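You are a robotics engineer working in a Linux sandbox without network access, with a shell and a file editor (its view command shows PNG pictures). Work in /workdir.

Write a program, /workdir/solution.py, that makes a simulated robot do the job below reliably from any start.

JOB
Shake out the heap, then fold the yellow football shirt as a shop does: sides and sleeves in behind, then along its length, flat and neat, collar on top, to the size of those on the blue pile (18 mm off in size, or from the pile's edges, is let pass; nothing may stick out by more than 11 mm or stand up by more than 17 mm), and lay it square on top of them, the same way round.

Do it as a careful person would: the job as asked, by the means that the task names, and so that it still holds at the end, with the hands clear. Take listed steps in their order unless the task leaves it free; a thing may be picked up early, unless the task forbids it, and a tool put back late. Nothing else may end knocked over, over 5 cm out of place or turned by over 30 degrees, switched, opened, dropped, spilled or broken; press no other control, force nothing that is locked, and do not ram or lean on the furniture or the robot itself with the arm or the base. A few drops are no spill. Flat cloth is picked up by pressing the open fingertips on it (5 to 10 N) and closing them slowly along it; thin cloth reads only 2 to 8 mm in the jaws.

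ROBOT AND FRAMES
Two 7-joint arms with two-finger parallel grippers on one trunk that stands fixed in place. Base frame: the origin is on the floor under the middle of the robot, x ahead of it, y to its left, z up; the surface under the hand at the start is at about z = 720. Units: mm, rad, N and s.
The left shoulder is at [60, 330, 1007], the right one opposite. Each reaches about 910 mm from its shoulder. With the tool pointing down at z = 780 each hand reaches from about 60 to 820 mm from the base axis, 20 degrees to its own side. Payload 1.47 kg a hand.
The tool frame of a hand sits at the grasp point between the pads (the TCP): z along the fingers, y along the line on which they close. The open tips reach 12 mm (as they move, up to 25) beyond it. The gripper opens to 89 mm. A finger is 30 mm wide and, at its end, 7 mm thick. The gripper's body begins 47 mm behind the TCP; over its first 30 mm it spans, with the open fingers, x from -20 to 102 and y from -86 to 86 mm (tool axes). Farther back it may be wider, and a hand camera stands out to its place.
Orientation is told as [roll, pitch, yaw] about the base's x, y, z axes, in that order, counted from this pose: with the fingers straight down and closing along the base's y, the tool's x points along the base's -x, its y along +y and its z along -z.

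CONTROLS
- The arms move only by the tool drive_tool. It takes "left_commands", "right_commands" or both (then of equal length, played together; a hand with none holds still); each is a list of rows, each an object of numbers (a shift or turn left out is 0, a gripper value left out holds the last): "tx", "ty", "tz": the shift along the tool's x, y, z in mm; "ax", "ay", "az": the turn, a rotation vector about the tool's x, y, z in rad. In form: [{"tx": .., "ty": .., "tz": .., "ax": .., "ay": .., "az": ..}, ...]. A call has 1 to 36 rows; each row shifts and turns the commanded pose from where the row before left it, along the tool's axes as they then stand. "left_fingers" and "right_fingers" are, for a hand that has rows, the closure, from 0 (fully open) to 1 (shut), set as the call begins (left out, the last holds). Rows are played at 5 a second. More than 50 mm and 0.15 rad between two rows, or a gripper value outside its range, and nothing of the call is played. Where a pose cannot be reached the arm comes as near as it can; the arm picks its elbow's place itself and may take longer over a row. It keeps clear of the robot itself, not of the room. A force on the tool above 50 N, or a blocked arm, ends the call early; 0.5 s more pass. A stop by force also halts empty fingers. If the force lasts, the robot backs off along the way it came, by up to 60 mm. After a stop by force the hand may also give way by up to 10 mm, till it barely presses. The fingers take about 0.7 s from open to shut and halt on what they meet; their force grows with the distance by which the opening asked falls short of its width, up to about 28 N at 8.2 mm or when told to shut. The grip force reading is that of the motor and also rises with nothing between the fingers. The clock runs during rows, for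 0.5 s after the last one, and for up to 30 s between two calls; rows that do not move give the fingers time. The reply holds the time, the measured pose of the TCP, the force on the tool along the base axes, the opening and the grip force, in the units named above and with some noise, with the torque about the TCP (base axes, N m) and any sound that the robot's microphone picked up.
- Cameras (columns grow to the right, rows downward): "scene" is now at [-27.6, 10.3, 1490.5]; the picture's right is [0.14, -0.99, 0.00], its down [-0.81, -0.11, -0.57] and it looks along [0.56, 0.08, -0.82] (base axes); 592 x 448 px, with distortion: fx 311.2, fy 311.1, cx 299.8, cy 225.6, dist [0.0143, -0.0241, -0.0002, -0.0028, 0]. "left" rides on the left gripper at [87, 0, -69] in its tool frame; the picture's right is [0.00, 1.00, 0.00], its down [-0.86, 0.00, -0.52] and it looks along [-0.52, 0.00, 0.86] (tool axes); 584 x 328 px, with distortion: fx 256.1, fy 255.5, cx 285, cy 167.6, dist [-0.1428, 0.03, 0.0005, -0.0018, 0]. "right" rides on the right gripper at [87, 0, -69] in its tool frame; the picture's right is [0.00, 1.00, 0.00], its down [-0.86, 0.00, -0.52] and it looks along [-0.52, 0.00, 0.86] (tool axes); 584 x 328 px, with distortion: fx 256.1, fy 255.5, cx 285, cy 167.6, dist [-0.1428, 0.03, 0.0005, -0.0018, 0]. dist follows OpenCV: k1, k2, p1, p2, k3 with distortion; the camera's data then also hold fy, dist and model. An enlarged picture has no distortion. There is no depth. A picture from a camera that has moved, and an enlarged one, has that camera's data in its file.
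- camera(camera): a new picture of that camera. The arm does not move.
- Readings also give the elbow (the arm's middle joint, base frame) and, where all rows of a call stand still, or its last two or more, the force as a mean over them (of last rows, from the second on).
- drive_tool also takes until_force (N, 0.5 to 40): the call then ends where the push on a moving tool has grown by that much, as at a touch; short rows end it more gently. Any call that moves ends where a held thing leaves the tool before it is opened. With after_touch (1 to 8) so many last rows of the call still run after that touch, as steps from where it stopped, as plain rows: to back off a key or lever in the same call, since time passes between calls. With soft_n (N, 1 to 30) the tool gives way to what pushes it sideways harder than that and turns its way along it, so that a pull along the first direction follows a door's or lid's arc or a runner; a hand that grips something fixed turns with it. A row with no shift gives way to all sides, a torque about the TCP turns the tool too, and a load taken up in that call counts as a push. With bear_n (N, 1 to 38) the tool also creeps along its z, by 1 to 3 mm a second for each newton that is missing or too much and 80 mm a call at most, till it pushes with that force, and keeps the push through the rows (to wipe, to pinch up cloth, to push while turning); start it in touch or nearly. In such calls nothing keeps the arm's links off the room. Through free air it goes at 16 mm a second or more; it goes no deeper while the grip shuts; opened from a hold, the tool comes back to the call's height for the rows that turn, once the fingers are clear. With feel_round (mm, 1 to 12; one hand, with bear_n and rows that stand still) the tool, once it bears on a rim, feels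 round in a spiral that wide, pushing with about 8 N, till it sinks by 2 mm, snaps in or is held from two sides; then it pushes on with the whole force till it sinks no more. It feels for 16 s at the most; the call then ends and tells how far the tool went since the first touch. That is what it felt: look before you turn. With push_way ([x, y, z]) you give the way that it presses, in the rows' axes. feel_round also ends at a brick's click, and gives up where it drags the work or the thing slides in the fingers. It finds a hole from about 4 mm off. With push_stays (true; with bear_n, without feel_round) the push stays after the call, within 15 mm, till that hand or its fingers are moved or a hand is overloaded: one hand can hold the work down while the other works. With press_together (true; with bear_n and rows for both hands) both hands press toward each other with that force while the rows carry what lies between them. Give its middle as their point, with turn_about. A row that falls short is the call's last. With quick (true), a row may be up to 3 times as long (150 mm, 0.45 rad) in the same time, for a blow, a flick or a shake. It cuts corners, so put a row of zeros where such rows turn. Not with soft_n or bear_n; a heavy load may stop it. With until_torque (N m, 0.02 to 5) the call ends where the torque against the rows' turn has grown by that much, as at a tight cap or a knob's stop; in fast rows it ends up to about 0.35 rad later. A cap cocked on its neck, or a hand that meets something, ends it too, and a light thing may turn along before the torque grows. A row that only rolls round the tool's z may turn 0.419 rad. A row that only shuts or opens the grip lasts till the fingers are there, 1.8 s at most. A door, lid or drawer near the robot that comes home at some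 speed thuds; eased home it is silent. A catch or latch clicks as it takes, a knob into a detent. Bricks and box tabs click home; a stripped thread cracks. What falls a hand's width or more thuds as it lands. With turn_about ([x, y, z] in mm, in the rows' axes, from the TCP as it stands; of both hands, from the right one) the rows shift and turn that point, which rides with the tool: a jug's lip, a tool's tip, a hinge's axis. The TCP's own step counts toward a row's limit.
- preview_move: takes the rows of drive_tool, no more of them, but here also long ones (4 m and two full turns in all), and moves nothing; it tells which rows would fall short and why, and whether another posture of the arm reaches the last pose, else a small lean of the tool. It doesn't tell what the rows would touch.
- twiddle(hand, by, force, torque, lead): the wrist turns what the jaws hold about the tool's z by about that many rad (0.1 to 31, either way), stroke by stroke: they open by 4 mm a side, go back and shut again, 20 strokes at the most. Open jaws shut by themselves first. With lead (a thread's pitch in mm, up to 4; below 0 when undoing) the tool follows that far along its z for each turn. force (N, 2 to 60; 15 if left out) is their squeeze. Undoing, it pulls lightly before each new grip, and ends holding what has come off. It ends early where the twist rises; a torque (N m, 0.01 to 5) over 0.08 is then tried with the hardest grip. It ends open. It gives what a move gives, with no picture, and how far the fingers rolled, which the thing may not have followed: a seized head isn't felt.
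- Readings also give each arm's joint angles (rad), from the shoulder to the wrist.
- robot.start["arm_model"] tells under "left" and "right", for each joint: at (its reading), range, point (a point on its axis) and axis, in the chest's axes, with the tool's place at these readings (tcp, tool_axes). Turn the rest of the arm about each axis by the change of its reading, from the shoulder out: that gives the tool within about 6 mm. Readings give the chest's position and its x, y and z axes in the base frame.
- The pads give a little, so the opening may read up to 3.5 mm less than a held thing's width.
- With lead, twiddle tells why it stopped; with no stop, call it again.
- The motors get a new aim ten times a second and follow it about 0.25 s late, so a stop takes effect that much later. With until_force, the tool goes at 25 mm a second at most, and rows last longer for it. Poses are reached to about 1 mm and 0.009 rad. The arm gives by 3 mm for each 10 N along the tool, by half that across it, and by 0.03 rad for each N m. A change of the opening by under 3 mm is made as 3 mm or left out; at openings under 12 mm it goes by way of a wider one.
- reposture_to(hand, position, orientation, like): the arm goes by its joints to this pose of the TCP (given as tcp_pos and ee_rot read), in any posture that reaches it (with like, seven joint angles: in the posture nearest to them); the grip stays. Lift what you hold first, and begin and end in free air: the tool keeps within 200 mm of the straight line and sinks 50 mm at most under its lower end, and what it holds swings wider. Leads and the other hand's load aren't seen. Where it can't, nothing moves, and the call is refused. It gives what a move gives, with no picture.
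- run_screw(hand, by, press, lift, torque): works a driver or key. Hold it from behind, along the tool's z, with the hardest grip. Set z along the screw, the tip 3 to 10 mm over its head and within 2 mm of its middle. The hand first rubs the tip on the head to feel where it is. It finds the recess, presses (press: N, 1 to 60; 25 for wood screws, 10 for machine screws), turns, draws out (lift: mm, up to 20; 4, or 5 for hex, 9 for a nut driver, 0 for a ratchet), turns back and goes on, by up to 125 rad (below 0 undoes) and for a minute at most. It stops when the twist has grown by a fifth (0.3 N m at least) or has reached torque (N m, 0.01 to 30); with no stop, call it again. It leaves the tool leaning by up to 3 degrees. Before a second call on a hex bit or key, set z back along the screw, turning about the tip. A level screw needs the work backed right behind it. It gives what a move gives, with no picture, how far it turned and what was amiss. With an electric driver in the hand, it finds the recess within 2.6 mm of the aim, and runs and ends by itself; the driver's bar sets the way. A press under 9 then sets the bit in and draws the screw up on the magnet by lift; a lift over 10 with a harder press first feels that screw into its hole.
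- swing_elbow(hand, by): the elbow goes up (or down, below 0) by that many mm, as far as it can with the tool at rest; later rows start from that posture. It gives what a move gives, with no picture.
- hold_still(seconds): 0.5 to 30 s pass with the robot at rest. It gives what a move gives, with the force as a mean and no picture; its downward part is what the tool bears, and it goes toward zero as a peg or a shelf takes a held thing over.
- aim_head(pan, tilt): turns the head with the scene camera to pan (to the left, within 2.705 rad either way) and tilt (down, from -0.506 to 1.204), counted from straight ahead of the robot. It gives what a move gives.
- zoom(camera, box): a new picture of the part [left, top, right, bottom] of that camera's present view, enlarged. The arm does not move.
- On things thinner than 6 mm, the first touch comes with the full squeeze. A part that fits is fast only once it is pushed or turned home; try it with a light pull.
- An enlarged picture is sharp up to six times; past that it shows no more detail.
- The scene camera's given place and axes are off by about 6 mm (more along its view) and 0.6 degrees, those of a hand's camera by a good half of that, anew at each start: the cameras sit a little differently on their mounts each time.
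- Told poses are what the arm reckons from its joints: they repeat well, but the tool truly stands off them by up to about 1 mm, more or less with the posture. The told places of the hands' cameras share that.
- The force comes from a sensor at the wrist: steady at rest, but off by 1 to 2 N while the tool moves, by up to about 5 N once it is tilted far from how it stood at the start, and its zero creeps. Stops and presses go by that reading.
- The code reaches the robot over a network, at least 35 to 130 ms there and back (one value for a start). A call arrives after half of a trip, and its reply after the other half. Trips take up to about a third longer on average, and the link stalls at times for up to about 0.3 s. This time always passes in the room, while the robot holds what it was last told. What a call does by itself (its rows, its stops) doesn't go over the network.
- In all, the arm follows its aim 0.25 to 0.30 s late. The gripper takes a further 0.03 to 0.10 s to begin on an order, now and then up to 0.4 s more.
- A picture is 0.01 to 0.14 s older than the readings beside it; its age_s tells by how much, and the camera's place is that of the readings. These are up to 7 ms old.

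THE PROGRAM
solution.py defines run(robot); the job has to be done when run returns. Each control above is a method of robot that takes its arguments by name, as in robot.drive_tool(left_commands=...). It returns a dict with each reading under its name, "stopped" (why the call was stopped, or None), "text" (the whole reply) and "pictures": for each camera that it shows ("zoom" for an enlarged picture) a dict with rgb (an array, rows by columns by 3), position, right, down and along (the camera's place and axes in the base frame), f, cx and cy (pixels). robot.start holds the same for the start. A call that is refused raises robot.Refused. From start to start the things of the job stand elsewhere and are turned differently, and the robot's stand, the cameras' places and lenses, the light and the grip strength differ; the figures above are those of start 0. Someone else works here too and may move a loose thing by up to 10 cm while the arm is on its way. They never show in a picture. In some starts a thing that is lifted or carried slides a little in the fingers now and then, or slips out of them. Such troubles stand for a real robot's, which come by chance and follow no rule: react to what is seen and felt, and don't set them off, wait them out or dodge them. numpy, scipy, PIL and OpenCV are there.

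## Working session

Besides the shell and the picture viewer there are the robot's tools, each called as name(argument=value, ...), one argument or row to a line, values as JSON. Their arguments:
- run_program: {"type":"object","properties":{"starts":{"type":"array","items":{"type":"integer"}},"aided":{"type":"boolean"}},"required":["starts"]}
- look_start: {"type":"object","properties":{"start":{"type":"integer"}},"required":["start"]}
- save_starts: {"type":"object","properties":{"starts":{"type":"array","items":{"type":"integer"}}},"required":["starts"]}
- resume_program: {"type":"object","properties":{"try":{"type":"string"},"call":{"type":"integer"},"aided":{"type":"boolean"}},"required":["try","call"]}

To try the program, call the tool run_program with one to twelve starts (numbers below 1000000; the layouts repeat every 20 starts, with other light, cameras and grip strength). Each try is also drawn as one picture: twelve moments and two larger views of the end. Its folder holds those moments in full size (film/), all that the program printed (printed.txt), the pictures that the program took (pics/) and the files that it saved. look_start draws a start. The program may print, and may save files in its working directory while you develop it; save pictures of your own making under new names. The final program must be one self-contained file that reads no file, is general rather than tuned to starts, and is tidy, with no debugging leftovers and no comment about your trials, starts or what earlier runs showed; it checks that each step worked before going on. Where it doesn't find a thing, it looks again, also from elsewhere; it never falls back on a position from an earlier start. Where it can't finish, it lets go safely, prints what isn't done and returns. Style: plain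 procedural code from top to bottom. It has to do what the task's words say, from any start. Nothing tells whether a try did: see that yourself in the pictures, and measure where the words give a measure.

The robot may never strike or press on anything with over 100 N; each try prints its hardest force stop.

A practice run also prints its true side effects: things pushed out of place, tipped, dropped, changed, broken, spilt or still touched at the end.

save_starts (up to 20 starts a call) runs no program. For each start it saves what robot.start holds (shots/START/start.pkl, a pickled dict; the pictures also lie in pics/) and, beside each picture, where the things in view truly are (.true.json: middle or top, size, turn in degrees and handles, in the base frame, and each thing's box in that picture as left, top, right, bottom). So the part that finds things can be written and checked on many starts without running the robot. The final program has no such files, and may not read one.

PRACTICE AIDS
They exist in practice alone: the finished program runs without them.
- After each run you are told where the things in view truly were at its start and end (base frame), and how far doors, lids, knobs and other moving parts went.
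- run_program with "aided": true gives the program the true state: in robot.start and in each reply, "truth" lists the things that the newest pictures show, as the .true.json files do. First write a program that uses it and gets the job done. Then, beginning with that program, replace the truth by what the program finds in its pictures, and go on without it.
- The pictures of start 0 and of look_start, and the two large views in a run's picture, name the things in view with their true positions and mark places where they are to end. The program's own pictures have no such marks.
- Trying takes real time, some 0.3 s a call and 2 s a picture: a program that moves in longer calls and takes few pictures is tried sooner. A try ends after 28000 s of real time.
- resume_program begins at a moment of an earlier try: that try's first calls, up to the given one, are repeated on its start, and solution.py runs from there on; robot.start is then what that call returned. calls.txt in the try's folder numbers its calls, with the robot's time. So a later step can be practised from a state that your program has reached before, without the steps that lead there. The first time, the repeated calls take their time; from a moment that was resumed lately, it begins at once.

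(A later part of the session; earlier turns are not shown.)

```bash
cd /workdir/runs; python3 - <<'E'
from PIL import Image
W=Image.new('RGB',(1920,1280))
for i,f in enumerate(('026_start0/m05.png','026_start17/m07.png','026_start4/m06.png','026_start17/m11.png')):
    W.paste(Image.open(f).crop((80,90,740,530)).resize((960,640),Image.LANCZOS),(960*(i%2),640*(i//2)))
W.save('/tmp/s.png')
E
sed -n '/^look 4/,/^look 5/p' 026_start0/log.txt | cut -c1-120
```

```text
look 4 call 39 t 74.8
  #40 t=78.1 r=572 drive_tool {'left_fingers': 0.6, 'right_fingers': 0.6, 'left_commands': 7, 'right_commands': 7, 'quic
        l [445.3, 563.3, 792.0] [0.003, -0.004, 2.683] F [0.6, -0.3, 0.2] o 36.0 q [-0.129, 0.258, -0.408, 2.309, 0.176,
        r [382.3, 86.4, 795.2] [0.0, 0.002, 2.969] F [0.1, 0.7, -0.1] o 35.6 q [0.571, 0.454, 0.361, 2.004, -0.241, 0.72
  #41 t=79.0 r=576 drive_tool {'left_commands': 1, 'right_commands': 1} 
        l [445.0, 563.6, 748.2] [0.0, -0.002, 2.684] F [-0.2, 0.1, 0.1] o 36.0 q [-0.171, 0.374, -0.353, 2.313, 0.267, 0
        r [382.1, 86.9, 752.0] [0.0, 0.004, 2.97] F [-0.6, 0.3, -0.7] o 35.6 q [0.599, 0.546, 0.323, 2.005, -0.29, 0.63,
  #42 t=80.2 r=586 drive_tool {'left_commands': 3, 'right_commands': 3, 'bear_n': 6} 
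        l [445.9, 563.8, 746.5] [0.001, 0.0, 2.682] F [-1.5, -0.5, 8.0] o 36.4 q [-0.176, 0.38, -0.347, 2.307, 0.274, 0.
        r [382.2, 88.0, 746.5] [-0.005, 0.005, 2.97] F [-0.7, 0.1, 4.6] o 35.6 q [0.604, 0.56, 0.318, 2.005, -0.295, 0.6
  #43 t=86.1 r=641 drive_tool {'left_fingers': 1.0, 'right_fingers': 1.0, 'left_commands': 2, 'right_commands': 2, 'bear
        l [446.5, 563.2, 746.9] [-0.002, 0.002, 2.679] F [-1.0, -0.9, 6.2] o 4.3 q [-0.176, 0.379, -0.346, 2.311, 0.274,
        r [383.2, 88.5, 747.2] [-0.003, 0.003, 2.97] F [0.8, 0.8, 5.7] o 3.2 q [0.604, 0.562, 0.318, 2.0, -0.293, 0.618,
  #44 t=88.3 r=664 drive_tool {'left_commands': 7, 'right_commands': 7, 'quick': True} 
        l [480.6, 482.8, 1203.6] [-0.002, -0.004, 2.683] F [0.0, -0.4, -0.1] o 4.1 q [-0.017, 0.007, -0.332, 1.342, -0.0
        r [477.5, 23.8, 1201.6] [-0.115, 0.1, 2.967] F [0.3, 0.4, -0.4] o 3.2 q [0.438, 0.248, 0.349, 1.101, -0.096, 1.6
  #45 t=89.1 r=670 drive_tool {'left_commands': 1, 'right_commands': 1} 
        l [480.7, 492.9, 1203.4] [0.002, -0.005, 2.681] F [0.2, -1.0, -0.6] o 4.1 q [-0.033, 0.026, -0.344, 1.323, 0.005
        r [477.1, 14.4, 1202.0] [-0.105, 0.089, 2.969] F [-0.5, 0.4, -0.1] o 3.2 q [0.424, 0.236, 0.344, 1.11, -0.087, 1
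  #46 t=90.0 r=676 drive_tool {'left_commands': 1, 'right_commands': 1} 
        l [480.5, 502.7, 1203.6] [0.002, -0.005, 2.681] F [0.0, -0.8, -0.5] o 4.1 q [-0.047, 0.042, -0.356, 1.304, 0.012
        r [478.0, 5.7, 1201.4] [-0.089, 0.078, 2.971] F [-0.1, 1.1, -0.9] o 3.2 q [0.415, 0.237, 0.339, 1.103, -0.086, 1
  #47 t=90.8 r=684 drive_tool {'left_commands': 1, 'right_commands': 1} 
        l [480.7, 512.1, 1203.4] [0.002, -0.005, 2.681] F [0.1, -2.2, -0.5] o 4.3 q [-0.061, 0.058, -0.367, 1.286, 0.019
        r [478.9, -3.8, 1201.1] [-0.073, 0.061, 2.965] F [0.1, 2.2, -1.0] o 3.2 q [0.407, 0.244, 0.333, 1.086, -0.082, 1
  #48 t=91.7 r=691 drive_tool {'left_commands': 1, 'right_commands': 1} 
        l [481.3, 515.9, 1203.0] [0.003, -0.005, 2.682] F [0.1, -3.1, -0.5] o 4.3 q [-0.068, 0.065, -0.372, 1.278, 0.023
        r [478.6, -7.5, 1202.0] [-0.075, 0.063, 2.965] F [0.2, 2.9, -0.6] o 3.2 q [0.4, 0.23, 0.33, 1.101, -0.079, 1.723
diagonal 523.157
  #49 t=92.7 r=699 drive_tool {'left_commands': 1, 'right_commands': 1} 
        l [480.2, 507.0, 1203.7] [0.0, -0.005, 2.682] F [0.2, -1.3, -0.6] o 4.1 q [-0.054, 0.045, -0.36, 1.299, 0.012, 1
        r [478.1, 1.4, 1201.8] [-0.085, 0.077, 2.967] F [0.4, 1.3, -0.9] o 3.2 q [0.412, 0.232, 0.335, 1.108, -0.086, 1.
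  #50 t=94.7 r=717 drive_tool {'left_commands': 7, 'right_commands': 7, 'quick': True} 
        l [481.4, 507.1, 1201.6] [0.0, -0.005, 2.681] F [0.2, -0.9, -1.4] o 4.1 q [-0.063, 0.042, -0.347, 1.309, 0.01, 1
        r [479.3, 1.4, 1199.9] [-0.087, 0.075, 2.969] F [0.6, 1.4, -2.1] o 3.2 q [0.415, 0.229, 0.325, 1.117, -0.077, 1.
  #51 t=98.5 r=753 drive_tool {'left_commands': 15, 'right_commands': 15, 'quick': True} 
        l [658.3, 507.5, 782.9] [0.002, -0.007, 2.682] F [0.0, -1.2, -0.3] o 4.3 q [-0.059, 0.763, -0.295, 1.515, 0.253,
        r [658.4, 1.7, 781.5] [0.002, -0.004, 2.974] F [-0.1, 1.2, -0.7] o 3.2 q [0.387, 0.986, 0.204, 1.101, -0.192, 1.
  #52 t=99.8 r=763 drive_tool {'left_fingers': 0.5, 'right_fingers': 0.5, 'left_commands': 1, 'right_commands': 1} 
        l [658.4, 507.3, 783.3] [0.002, -0.005, 2.682] F [0.0, -0.1, 0.0] o 44.4 q [-0.059, 0.763, -0.295, 1.517, 0.253,
        r [658.8, 1.8, 781.7] [0.002, -0.004, 2.972] F [-0.1, 0.1, -0.5] o 44.8 q [0.387, 0.988, 0.204, 1.098, -0.192, 1
  #53 t=100.8 r=764 drive_tool {'left_commands': 2, 'right_commands': 2} 
        l [658.8, 507.9, 871.6] [0.002, -0.007, 2.682] F [-0.2, -0.1, -0.8] o 44.4 q [-0.054, 0.641, -0.314, 1.45, 0.206
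        r [658.5, 1.5, 871.6] [0.0, -0.004, 2.974] F [-0.2, -0.1, -0.7] o 44.8 q [0.393, 0.89, 0.209, 1.011, -0.169, 1.2
  #54 t=103.0 r=766 drive_tool {'left_fingers': 0.0, 'left_commands': 7, 'right_commands': 7, 'quick': True} 
        l [471.2, 270.7, 1329.8] [-0.002, 0.349, -3.138] F [0.8, 0.1, 1.3] o 88.8 q [0.274, -0.188, -0.07, 1.262, -0.086
        r [379.6, -231.7, 1083.7] [0.0, 0.002, -1.572] F [-0.3, -0.2, -0.4] o 44.8 q [0.058, -0.496, 0.18, 2.164, 0.087,
  #55 t=103.9 r=767 drive_tool {'left_commands': 1} 
        l [471.7, 271.3, 1328.5] [-0.002, 0.345, -3.137] F [0.6, 0.4, 0.0] o 88.8 q [0.272, -0.187, -0.07, 1.262, -0.086
  #56 camera {'camera': 'left'}
        truth [[350.0, 437.0, 722.0], [351.0, 89.0, 731.0], [654.0, 1.0, 736.0], [650.0, 518.0, 737.0]] neck [579.0, 259
look 5 call 56 t 103.9
```

View /tmp/s.png

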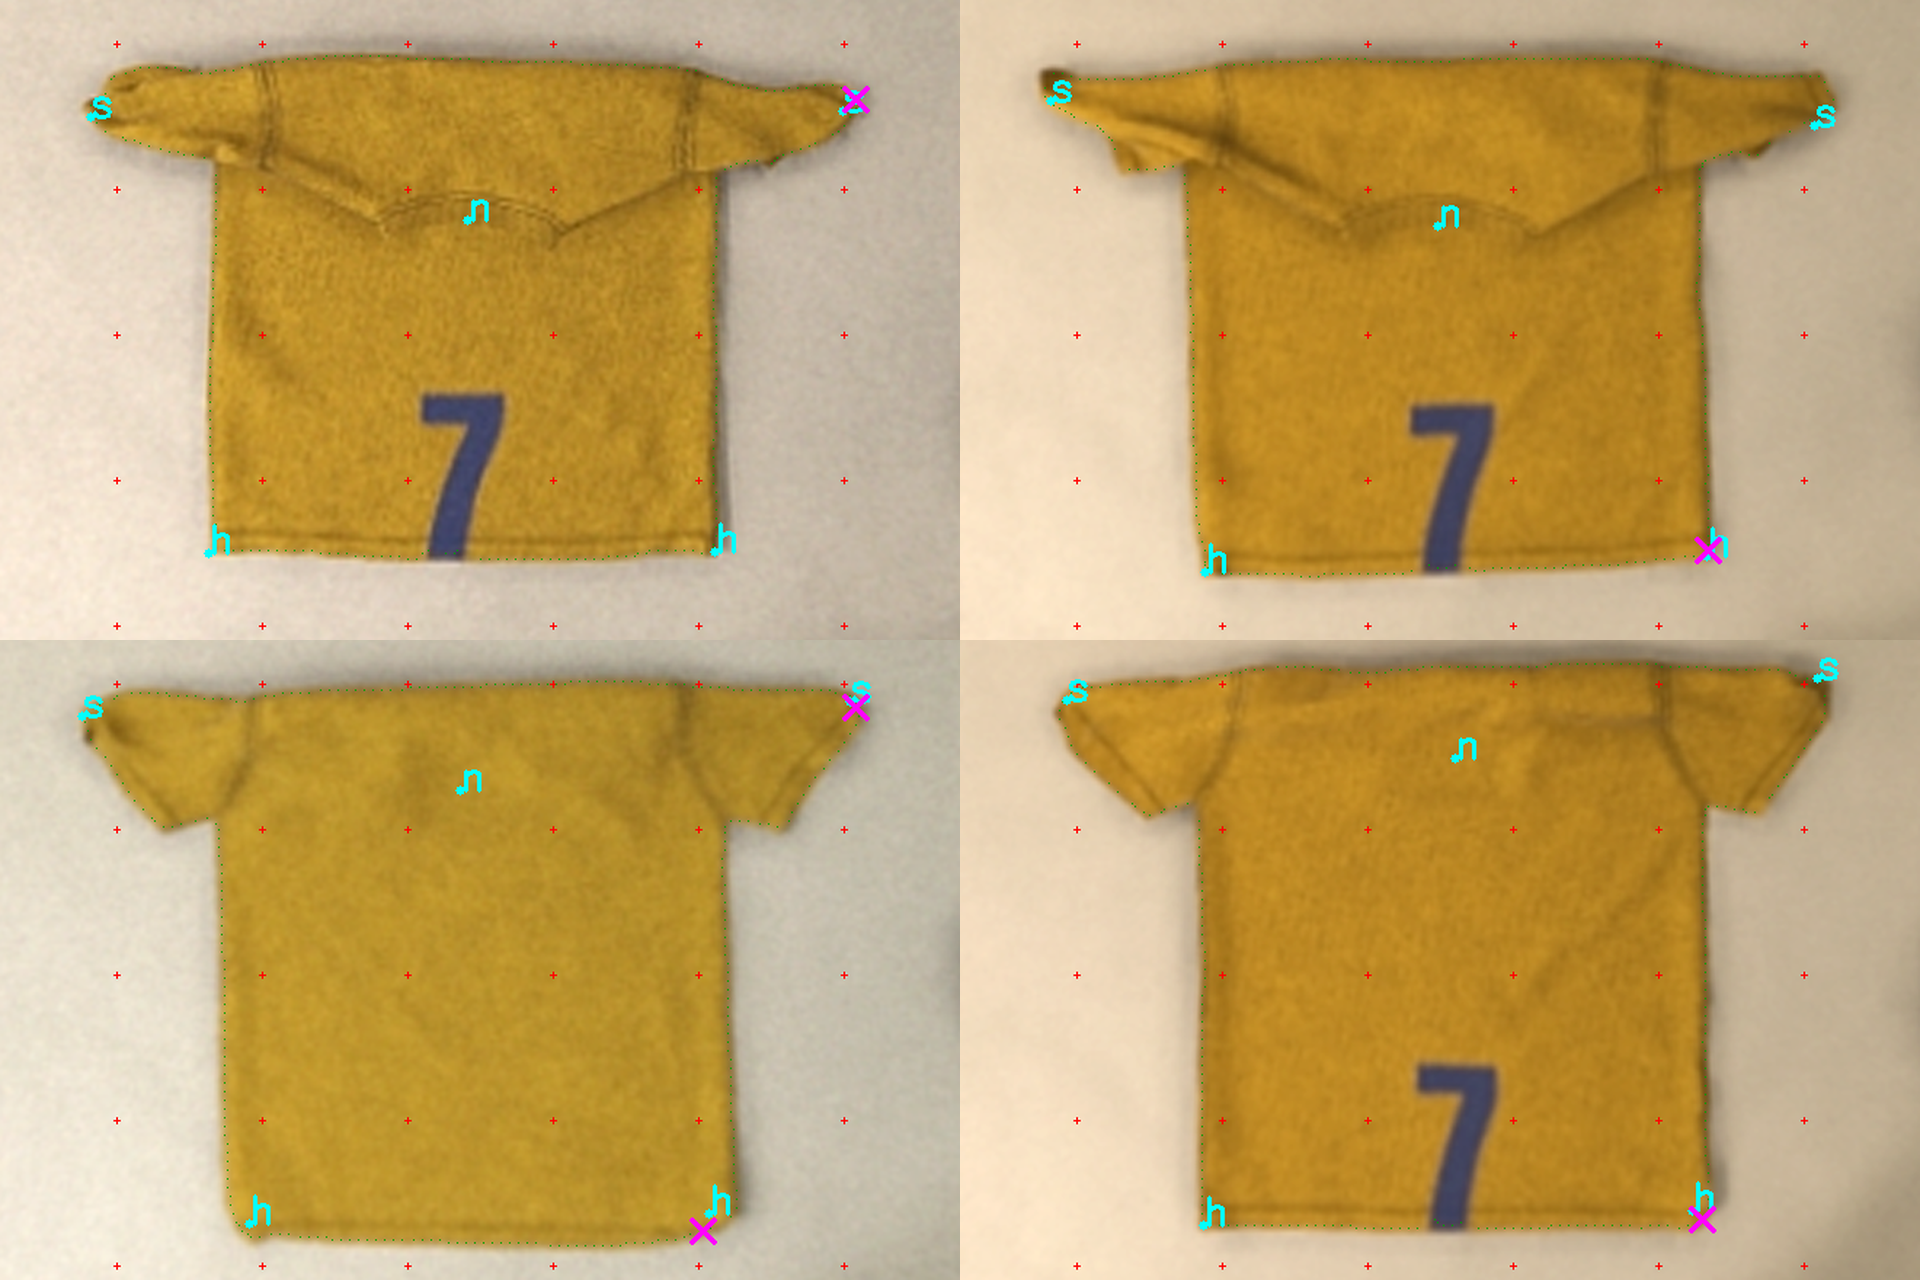

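```bash
cd /workdir; ls; ls dev; cat dev/build.sh; cat dev/a_motion.py
```

```text
__pycache__
dev
pics
runs
shots
solution.py
start0
a_motion.py
b_vision.py
back.py
base.py
build.sh
c_spread.py
d_fold.py
dbg.py
e20.py
e21.py
kin.py
lim.py
mock.py
mockall.py
old
pinches.py
prim.py
rows.py
sheet.py
show.sh
util.py
#!/bin/bash
# build.sh [extra files]: development build with the debugging hooks
cd /workdir/dev; cat a_motion.py b_vision.py c_spread.py d_fold.py dbg.py "$@" > ../solution.py; python3 -m py_compile ../solution.py
"""Shakes out a yellow shirt, folds it as a shop does and lays it on the blue pile."""
import cv2
import numpy as np
from scipy import ndimage
from scipy.spatial.transform import Rotation as Rot

HANDS = ("left", "right")
SIDE = {"left": 1, "right": -1}
SHOULDER = {h: np.array([60.0, 330.0 * SIDE[h], 1007.0]) for h in HANDS}
DOWN = np.diag([-1.0, 1.0, -1.0])
FINGERTIP = 26.0
TABLE, PILE_TOP = 720.0, 761.0
PILE_SIZE = (215.0, 244.0)
# The flat shirt: offset from its middle line, and distance from the hem.
HEM, ARMPIT, CUFF, SLEEVE, COLLAR = (167, 0), (170, 283), (210, 268), (260, 355), (57, 474)
S = {}


# ---------------------------------------------------------------- moving

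def unit(v):
    v = np.asarray(v, float)
    return v / max(np.linalg.norm(v), 1e-9)


def heading(angle):
    return np.array([np.cos(angle), np.sin(angle)])


def bearing(v):
    return np.arctan2(v[1], v[0])


def across(a):
    return np.array([a[1], -a[0]])


def call(name, **args):
    reply = getattr(S["robot"], name)(**args)
    if "left_tcp_pos" in reply:
        S["last"] = reply
    dbg_call(name, args, reply)  #DBG
    return reply


def tcp(h):
    return np.array(S["last"][h + "_tcp_pos"], float)


def frame(h):
    return Rot.from_euler("xyz", S["last"][h + "_ee_rot"]).as_matrix() @ DOWN


def aim(h):
    """The pose that the hand was last told to take, as far as it is known."""
    p, R = S["aim"].get(h, (tcp(h), frame(h)))
    return (p, R) if np.linalg.norm(p - tcp(h)) < 12 else (tcp(h), frame(h))


def tips(h):
    p, R = aim(h)
    return p + FINGERTIP * R[:, 2]


def tool(yaw, lean=(0, 0, 0)):
    return (Rot.from_rotvec(lean) * Rot.from_euler("z", yaw)).as_matrix() @ DOWN


def yaw_and_lean(h):
    """The hand's yaw, unwrapped by its last joint, and its lean as a rotation vector."""
    R = aim(h)[1]
    hinge = np.cross([0, 0, -1.0], R[:, 2])
    lean = unit(hinge) * np.arctan2(np.linalg.norm(hinge), -R[2, 2])
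    yaw = bearing((Rot.from_rotvec(-lean).as_matrix() @ R @ DOWN)[:, 0])
    near = SIDE[h] * (S["last"][h + "_joint angles"][6] + 2.7)
    return near + (yaw - near + np.pi) % (2 * np.pi) - np.pi, lean


def lean_for(h, tip, hinge=None):
    """The least lean (about the hinge, if one is given) with which the fingertips reach the point."""
    out = unit((tip - SHOULDER[h])[:2])
    hinge = across(out) if hinge is None else hinge * (1 if hinge @ across(out) >= 0 else -1)
    angles = np.concatenate([np.arange(0, 1.5, 0.02), -np.arange(0, 0.6, 0.02)])
    leans = np.outer(angles, [*hinge, 0])
    z = Rot.from_rotvec(leans).apply([0, 0, -1.0])
    wrist = tip - (247 + FINGERTIP) * z - SHOULDER[h]
    along = (wrist * z).sum(1)
    reach = np.hypot(along, np.linalg.norm(wrist - along[:, None] * z, axis=1) - 76)
    return leans[np.argmin(np.maximum(np.abs(reach - 400) - 215, 0) + 10 * np.abs(angles))]


def play(paths, fingers=None, **options):
    """Drives the hands along equally long lists of poses, one row for each pose."""
    for i in range(0, len(next(iter(paths.values()))), 36):
        args = {h + "_fingers": float(closure) for h, closure in (fingers or {}).items()}
        for h, path in paths.items():
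            p, R = aim(h)
            args[h + "_commands"] = []
            for q, Q in path[i:i + 36]:
                row = (*(R.T @ (q - p)), *Rot.from_matrix(R.T @ Q).as_rotvec())
                args[h + "_commands"].append(dict(zip(("tx", "ty", "tz", "ax", "ay", "az"), map(float, row))))
                p, R = q, Q
        reply = call("drive_tool", **args, **options)
        for h, path in paths.items():
            S["aim"][h] = path[i:i + 36][-1]
            if reply["stopped"] or "bear_n" in options or "out of reach" in reply["text"]:
                del S["aim"][h]
        if reply["stopped"]:
            return False
    return True


def move(*legs, step=45.0, fingers=None, **options):
    """Each leg maps a hand to (fingertip place, yaw, lean). With no yaw it is kept; with no lean it suits the reach."""
    quick = step > 45
    now = {h: (tips(h), *yaw_and_lean(h)) for leg in legs for h in leg}
    paths = {h: [] for h in now}
    for leg in legs:
        goal, rows = dict(now), 1
        for h, given in leg.items():
            p, yaw, lean = (*given, None, None)[:3]
            p = np.array(p, float)
            goal[h] = (p, now[h][1] if yaw is None else yaw, lean_for(h, p) if lean is None else np.array(lean, float))
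            shift, turn, tilt = (np.linalg.norm(b - a) for a, b in zip(now[h], goal[h]))
            rows = max(rows, int(np.ceil(max(shift / step, (turn + tilt) / (0.3 if quick else 0.13)) - 1e-6)))
        for h in now:
            for k in range(1, rows + 1):
                p, yaw, lean = (a + (b - a) * k / rows for a, b in zip(now[h], goal[h]))
                R = tool(yaw, lean)
                paths[h].append((p - FINGERTIP * R[:, 2], R))
        now = goal
    return play(paths, fingers, **({"quick": True} if quick else {}), **options)


def stay(hands, rows=1, fingers=None, **options):
    return play({h: [aim(h)] * rows for h in hands}, fingers, **options)


def shifted(hands, shift):
    return {h: (tips(h) + shift,) for h in hands}


def pair(middle, z, width, angle, yaws):
    """Both hands on a level line; at angle 0 it runs along y, and the hands turn with it."""
    return {h: ([*(middle + SIDE[h] * width / 2 * heading(angle + np.pi / 2)), z], yaws[h] + angle) for h in HANDS}


def jaw_yaw(way, near):
    """The yaw nearest to the given one at which the jaws close along that way."""
    return near + (bearing(way) - near) % np.pi - np.pi / 2


def holds(hands):
    return all(1.0 < S["last"][h + "_opening"] < 25 for h in hands)


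def pinch(spots, closure=0.68, z=TABLE):
    """Presses the open fingertips on the cloth at each hand's (place, yaw) and shuts them along it."""
    def above(height):
        return {h: ([*p, z + height], yaw, lean_for(h, np.array([*p, z]), heading(yaw + np.pi / 2)))
                for h, (p, yaw) in spots.items()}
    if not move(above(140), above(50), step=110, fingers={h: closure for h in spots}):
        return False
    move(above(6))
    stay(spots, 3, bear_n=6)
    stay(spots, 2, {h: 1 for h in spots}, bear_n=6)
    return holds(spots)


def release(hands, closure=0.68):
    stay(hands, 1, {h: closure for h in hands})
    move({h: (tips(h) - 90 * aim(h)[1][:, 2], None, yaw_and_lean(h)[1]) for h in hands})


def pull():
    """How hard the cloth draws the two hands toward each other."""
    force = np.subtract(S["last"]["right_ft_force"], S["last"]["left_ft_force"])
    return force @ unit(tips("left") - tips("right"))
```

```bash
cd /workdir/dev; cat b_vision.py; cat dbg.py; cat lim.py
```

```text
# ---------------------------------------------------------------- seeing

CELL = 2.0
GRID = np.array([900.0, 720.0]) - CELL * np.stack(np.mgrid[:400, :680], -1)
ON_TABLE = (GRID[..., 0] > 150) & (GRID[..., 0] < 772) & (GRID[..., 1] > -580) & (GRID[..., 1] < 645)


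def project(pic, points):
    d = np.asarray(points, float) - pic["position"]
    z = np.maximum(d @ pic["along"], 1.0)
    x, y = np.clip(d @ pic["right"] / z, -2, 2), np.clip(d @ pic["down"] / z, -2, 2)
    if pic.get("dist") is not None:
        k1, k2, p1, p2, k3 = pic["dist"]
        r2 = x * x + y * y
        k = 1 + r2 * (k1 + r2 * (k2 + r2 * k3))
        x, y = x * k + 2 * p1 * x * y + p2 * (r2 + 2 * x * x), y * k + p1 * (r2 + 2 * y * y) + 2 * p2 * x * y
    return np.stack([pic["f"] * x + pic["cx"], pic.get("fy", pic["f"]) * y + pic["cy"]], -1)


def sample(pic, points):
    """The picture's colours at an array of points in the room; black where it doesn't show them."""
    uv = project(pic, points).astype(np.float32)
    return cv2.remap(cv2.GaussianBlur(pic["rgb"].astype(np.float32), (0, 0), 0.7), uv[..., 0], uv[..., 1], cv2.INTER_LINEAR)


def top_view(pic, z):
    return sample(pic, np.dstack([GRID, np.full(GRID.shape[:2], z)]))


def colours(pic, view):
    """Masks of the yellow and the blue in a view, judged against the colour of the table."""
    table = top_view(pic, TABLE)[ON_TABLE]
    table = table[table[:, 0] > 0]
    grey = table[(table[:, 2] > 0.6 * table[:, 0]) & (table[:, 2] < 1.3 * table[:, 0])]
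    r, g, b = np.moveaxis(view / (np.median(grey, 0) if len(grey) else 150), -1, 0)
    return (b < 0.31 * (r + g)) & (g > 0.6 * r) & (r > 0.12), (b > 0.65 * (r + g)) & (b > 0.15)


def disc(radius):
    return cv2.getStructuringElement(cv2.MORPH_ELLIPSE, (2 * int(radius / CELL) + 1,) * 2)


def morph(mask, operation, radius):
    return cv2.morphologyEx(mask.astype(np.uint8), operation, disc(radius)) > 0


def largest(mask):
    labels, count = ndimage.label(mask)
    return labels == 1 + np.argmax(np.bincount(labels.ravel())[1:]) if count else mask


def hull(mask):
    out = np.zeros(mask.shape, np.uint8)
    if mask.any():
        cv2.fillConvexPoly(out, cv2.convexHull(cv2.findNonZero(mask.astype(np.uint8))), 1)
    return out > 0


def shirt_in(yellow, blue):
    """Masks of the shirt and of the blue number on its front."""
    cloth = largest(morph(yellow, cv2.MORPH_OPEN, 2))
    pile = morph(morph(blue, cv2.MORPH_OPEN, 18), cv2.MORPH_DILATE, 14)
    number = morph(blue & ~pile & hull(cloth), cv2.MORPH_OPEN, 2)
    whole = cloth | morph(cloth | number, cv2.MORPH_CLOSE, 4) & morph(number, cv2.MORPH_DILATE, 6)
    return ndimage.binary_fill_holes(whole), number


def look(close=False, z=TABLE + 4):
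    """Looks down on the table with the left hand's camera; gives the masks of the shirt and its number."""
    clear = {h: ([*tips(h)[:2], max(tips(h)[2], 840)],) for h in HANDS}
    move(clear, {"left": ([479, 270, 1306], np.pi, [0, -0.35, 0]), "right": ([380, -230, 1060], -np.pi / 2)},
         step=120, fingers={"left": 0})
    stay(["left"])
    if close:
        pic = call("zoom", camera="left", box=[120, 10, 470, 260])["pictures"]["zoom"]
    else:
        pic = call("camera", camera="left")["pictures"]["left"]
    yellow, blue = colours(pic, top_view(pic, z))
    dbg_look(pic, z, shirt_in(yellow & ON_TABLE, blue)[0])  #DBG
    return shirt_in(yellow & ON_TABLE, blue)


def area(mask):
    return mask.sum() * CELL ** 2


def extreme(P, way):
    reach = P @ unit(way)
    return P[reach > reach.max() - 2.5].mean(0)


def inward(P, corner):
    return unit(P[np.linalg.norm(P - corner, axis=1) < 45].mean(0) - corner)


def far_corner(mask, origin):
    """A point of the outline that is both far from the origin and sharp."""
    filled = cv2.filter2D(mask.astype(np.float32), -1, disc(40) / np.float32(disc(40).sum()))
    edge = mask & ~ndimage.binary_erosion(mask)
    return GRID[edge][np.argmax(np.linalg.norm(GRID[edge] - origin, axis=1) - 250 * filled[edge])]


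def spot(pose, u, v):
    """A pose is (origin, direction of the collar); u runs across the shirt and v along it."""
    return pose[0] + u * across(pose[1]) + v * pose[1]


def local(pose, P):
    return (P - pose[0]) @ across(pose[1]), (P - pose[0]) @ pose[1]


def sides(pose, P, spans):
    """The least and the greatest offset of the cloth at each distance from the hem."""
    u, v = local(pose, P)
    rows = [u[np.abs(v - s) < 3] for s in spans]
    return np.array([(r.min() - 0.5, r.max() + 0.5) if len(r) else (0, 0) for r in rows])


def body_pose(P, a):
    """Middle of the hem and direction of the collar, from the straight sides of the body."""
    spans = np.arange(40, 201, 10)
    for _ in range(4):
        pose = (across(a) * np.median(P @ across(a)) + a * np.percentile(P @ a, 1), a)
        slope, shift = np.polyfit(spans, sides(pose, P, spans).mean(1), 1)
        pose = (spot(pose, shift, 0), unit(a + slope * across(a)))
        a = pose[1]
    u, v = local(pose, P)
    hem = np.median([v[np.abs(u - s) < 3].min(initial=99) for s in range(-80, 81, 10)]) - 0.5
    return spot(pose, 0, hem), a


def neck(pose, P):
    """Offset of the collar's middle, and the distance of its top from the hem."""
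    u, v = local(pose, P)
    top = v[np.abs(u) < 110].max(initial=0) + 0.5
    return sides(pose, P, [top - 14])[0].mean(), top


def fit_box(P, a):
    """Middle, direction and size of the rectangle round the points, with the direction near a."""
    turn = np.radians(cv2.minAreaRect(P.astype(np.float32))[2])
    a = heading(bearing(a) + (turn - bearing(a) + np.pi / 4) % (np.pi / 2) - np.pi / 4)
    u, v = local((np.zeros(2), a), P)
    middle = spot((np.zeros(2), a), (u.min() + u.max()) / 2, (v.min() + v.max()) / 2)
    return (middle, a), np.ptp(u) + 1, np.ptp(v) + 1


def find_pile(pic):
    """Middle and direction of the blue pile, or None if the picture doesn't show all of it."""
    mask = largest(morph(colours(pic, top_view(pic, PILE_TOP - 4))[1] & ON_TABLE, cv2.MORPH_OPEN, 6))
    if area(mask) < 0.8 * np.prod(PILE_SIZE):
        return None
    return fit_box(GRID[mask], heading(0))[0]


def look_down(place):
    """A picture from straight above a place, by the right hand's camera."""
    move({"right": ([place[0] - 75, place[1], 1090], -np.pi, [0, -0.3, 0])}, step=120, fingers={"right": 0})
    stay(["right"])
    return call("camera", camera="right")["pictures"]["right"]


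import time, json, pickle
from PIL import Image
T0 = time.time()
LOG = open('log.txt', 'w')
def log(*a):
    import re
    with np.printoptions(precision=2, suppress=True, linewidth=200):
        s = ' '.join(str(x) for x in a).replace('np.float64', '').replace('array', '')
    print(re.sub(r'(\.\d\d\d)\d+', r'\1', s), file=LOG, flush=True)
def dbg_call(name, args, r):
    S['n'] = S.get('n', 0) + 1
    if 'left_tcp_pos' not in r:
        log('  #%d' % S['n'], name, args)
    else:
        a = {k: (len(v) if 'commands' in k else v) for k, v in args.items()}
        log('  #%d t=%.1f r=%.0f' % (S['n'], r['time'], time.time() - T0), name, a, 'STOP ' + r['stopped'][:150] if r['stopped'] else '')
        for h in HANDS:
            if h + '_commands' in args or args.get('hand') == h:
                log('       ', h[0], r[h + '_tcp_pos'], r[h + '_ee_rot'], 'F', r[h + '_ft_force'], 'o', r[h + '_opening'], 'q', r[h + '_joint angles'], 'e', r[h + '_elbow'])
        extra = [l for l in r['text'].split('\n') if not l.startswith(('time', 'left_', 'right_', 'chest', 'head', 'left joints', 'right joints', 'taken', 'stopped'))]
        if extra: log('        TEXT', S['n'], extra)
        if 'out of reach' in r['text'] or 'blocked' in (r['stopped'] or ''): S['bad'] = S.get('bad', 0) + 1
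        if S.get('bad', 0) > 8: raise RuntimeError('too many')
        if r['time'] - S.setdefault('t0', r['time']) > S.get('limit', 1e9): raise RuntimeError('time')
    if name in ('camera', 'zoom'):
        S.pop('truth', None)
        for t in r.get('truth', []) or []:
            if 'yellow' in t['name']:
                S['truth'] = t
                log('        truth', t['own_corners'], 'neck', t['neck'], 'open', t['lies_open'], 'top', t['top_z'])
            elif 'blue' in t['name'] and t['centre'][2] > 745: S['blue'] = t
def dbg_begin():
    if 'left_tcp_pos' not in S['last']: call('hold_still', seconds=0.5)
X1, X0, Y1, Y0 = 820, 150, 660, -240
def dbg_px(p): return (int(round(Y1 - p[1])), int(round(X1 - p[0])))
def dbg_look(pic, z, mask):
    S['k'] = S.get('k', 0) + 1
    X, Y = np.meshgrid(np.arange(X1, X0, -1.0), np.arange(Y1, Y0, -1.0), indexing='ij')
    uv = project(pic, np.dstack([X, Y, np.full_like(X, z)])).astype(np.float32)
    im = cv2.remap(pic['rgb'], uv[..., 0], uv[..., 1], cv2.INTER_CUBIC)
    im = np.clip(im * (190.0 / np.median(im[100:600].max(2))), 0, 255).astype(np.uint8)
    Image.fromarray(top_view(pic, z).astype(np.uint8)).save('v%02d.png' % S['k'])
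    np.savez_compressed('k%02d.npz' % S['k'], mask=mask)
    for x in range(200, X1, 100):
        cv2.putText(im, str(x), (2, X1 - x + 4), 0, 0.4, (255, 0, 0), 1)
        for y in range(-200, Y1, 100):
            cv2.drawMarker(im, dbg_px((x, y)), (255, 0, 0), cv2.MARKER_CROSS, 5, 1); cv2.putText(im, str(y), (Y1 - y - 10, X1 - X0 - 3), 0, 0.4, (255, 0, 0), 1)
    for p in GRID[mask & ~ndimage.binary_erosion(mask)][::3]: cv2.circle(im, dbg_px(p), 0, (0, 160, 0), -1)
    if 'truth' in S:
        for nm, p in zip('hhssn', S['truth']['own_corners'] + [S['truth']['neck']]):
            cv2.circle(im, dbg_px(p), 3, (0, 255, 255), -1); cv2.putText(im, nm, dbg_px(p), 0, 0.9, (0, 255, 255), 2)
    S['im'] = im
    Image.fromarray(im).save('m%02d.png' % S['k'])
    log('look', S['k'], 'call', S['n'], 't', S['last']['time'])
def dbg_mark(pts):
    if 'im' not in S: return
    for p in pts: cv2.drawMarker(S['im'], dbg_px(p), (255, 0, 255), cv2.MARKER_TILTED_CROSS, 16, 2)
    Image.fromarray(S['im']).save('m%02d.png' % S['k'])
def dbg_closeup(tag, target, size, pan=None, cam='scene'):
    if pan is not None: call('aim_head', pan=pan, tilt=0.9)
    pic = call('camera', camera=cam)['pictures'][cam]
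    u, v = project(pic, np.array(target, float)); d = (np.array(target) - pic['position']) @ pic['along']
    H, W = pic['rgb'].shape[:2]
    w = min(size * pic['f'] / d / 2, W / 2); hh = w * H / W
    u = np.clip(u, w, W - w); v = np.clip(v, hh, H - hh)
    z = call('zoom', camera=cam, box=[int(u - w), int(v - hh), int(u + w), int(v + hh)])['pictures']['zoom']
    Image.fromarray(z['rgb']).save('c_%s.png' % tag)
    return z
def dbg_end(pile):
    c = pile[0]; pics = []
    look_down(c)
    pics.append(dbg_closeup('top', [*c, 780], 560, None, 'right'))
    for dy in (70, -70):
        move({'right': ([c[0] - 75, max(c[1] + dy, -420), 1090], -np.pi, [0, -0.3, 0])}, step=120); stay(['right'])
        pics.append(dbg_closeup('top2', [*c, 780], 560, None, 'right'))
    pickle.dump((pile, S.get('blue'), S.get('truth'), pics), open('end.pkl', 'wb'))
    move({'right': ([250, -250, 1150], -np.pi / 2)}, step=120)
    dbg_closeup('end', [*c, 770], 420, -0.4)
S['limit']=300
```

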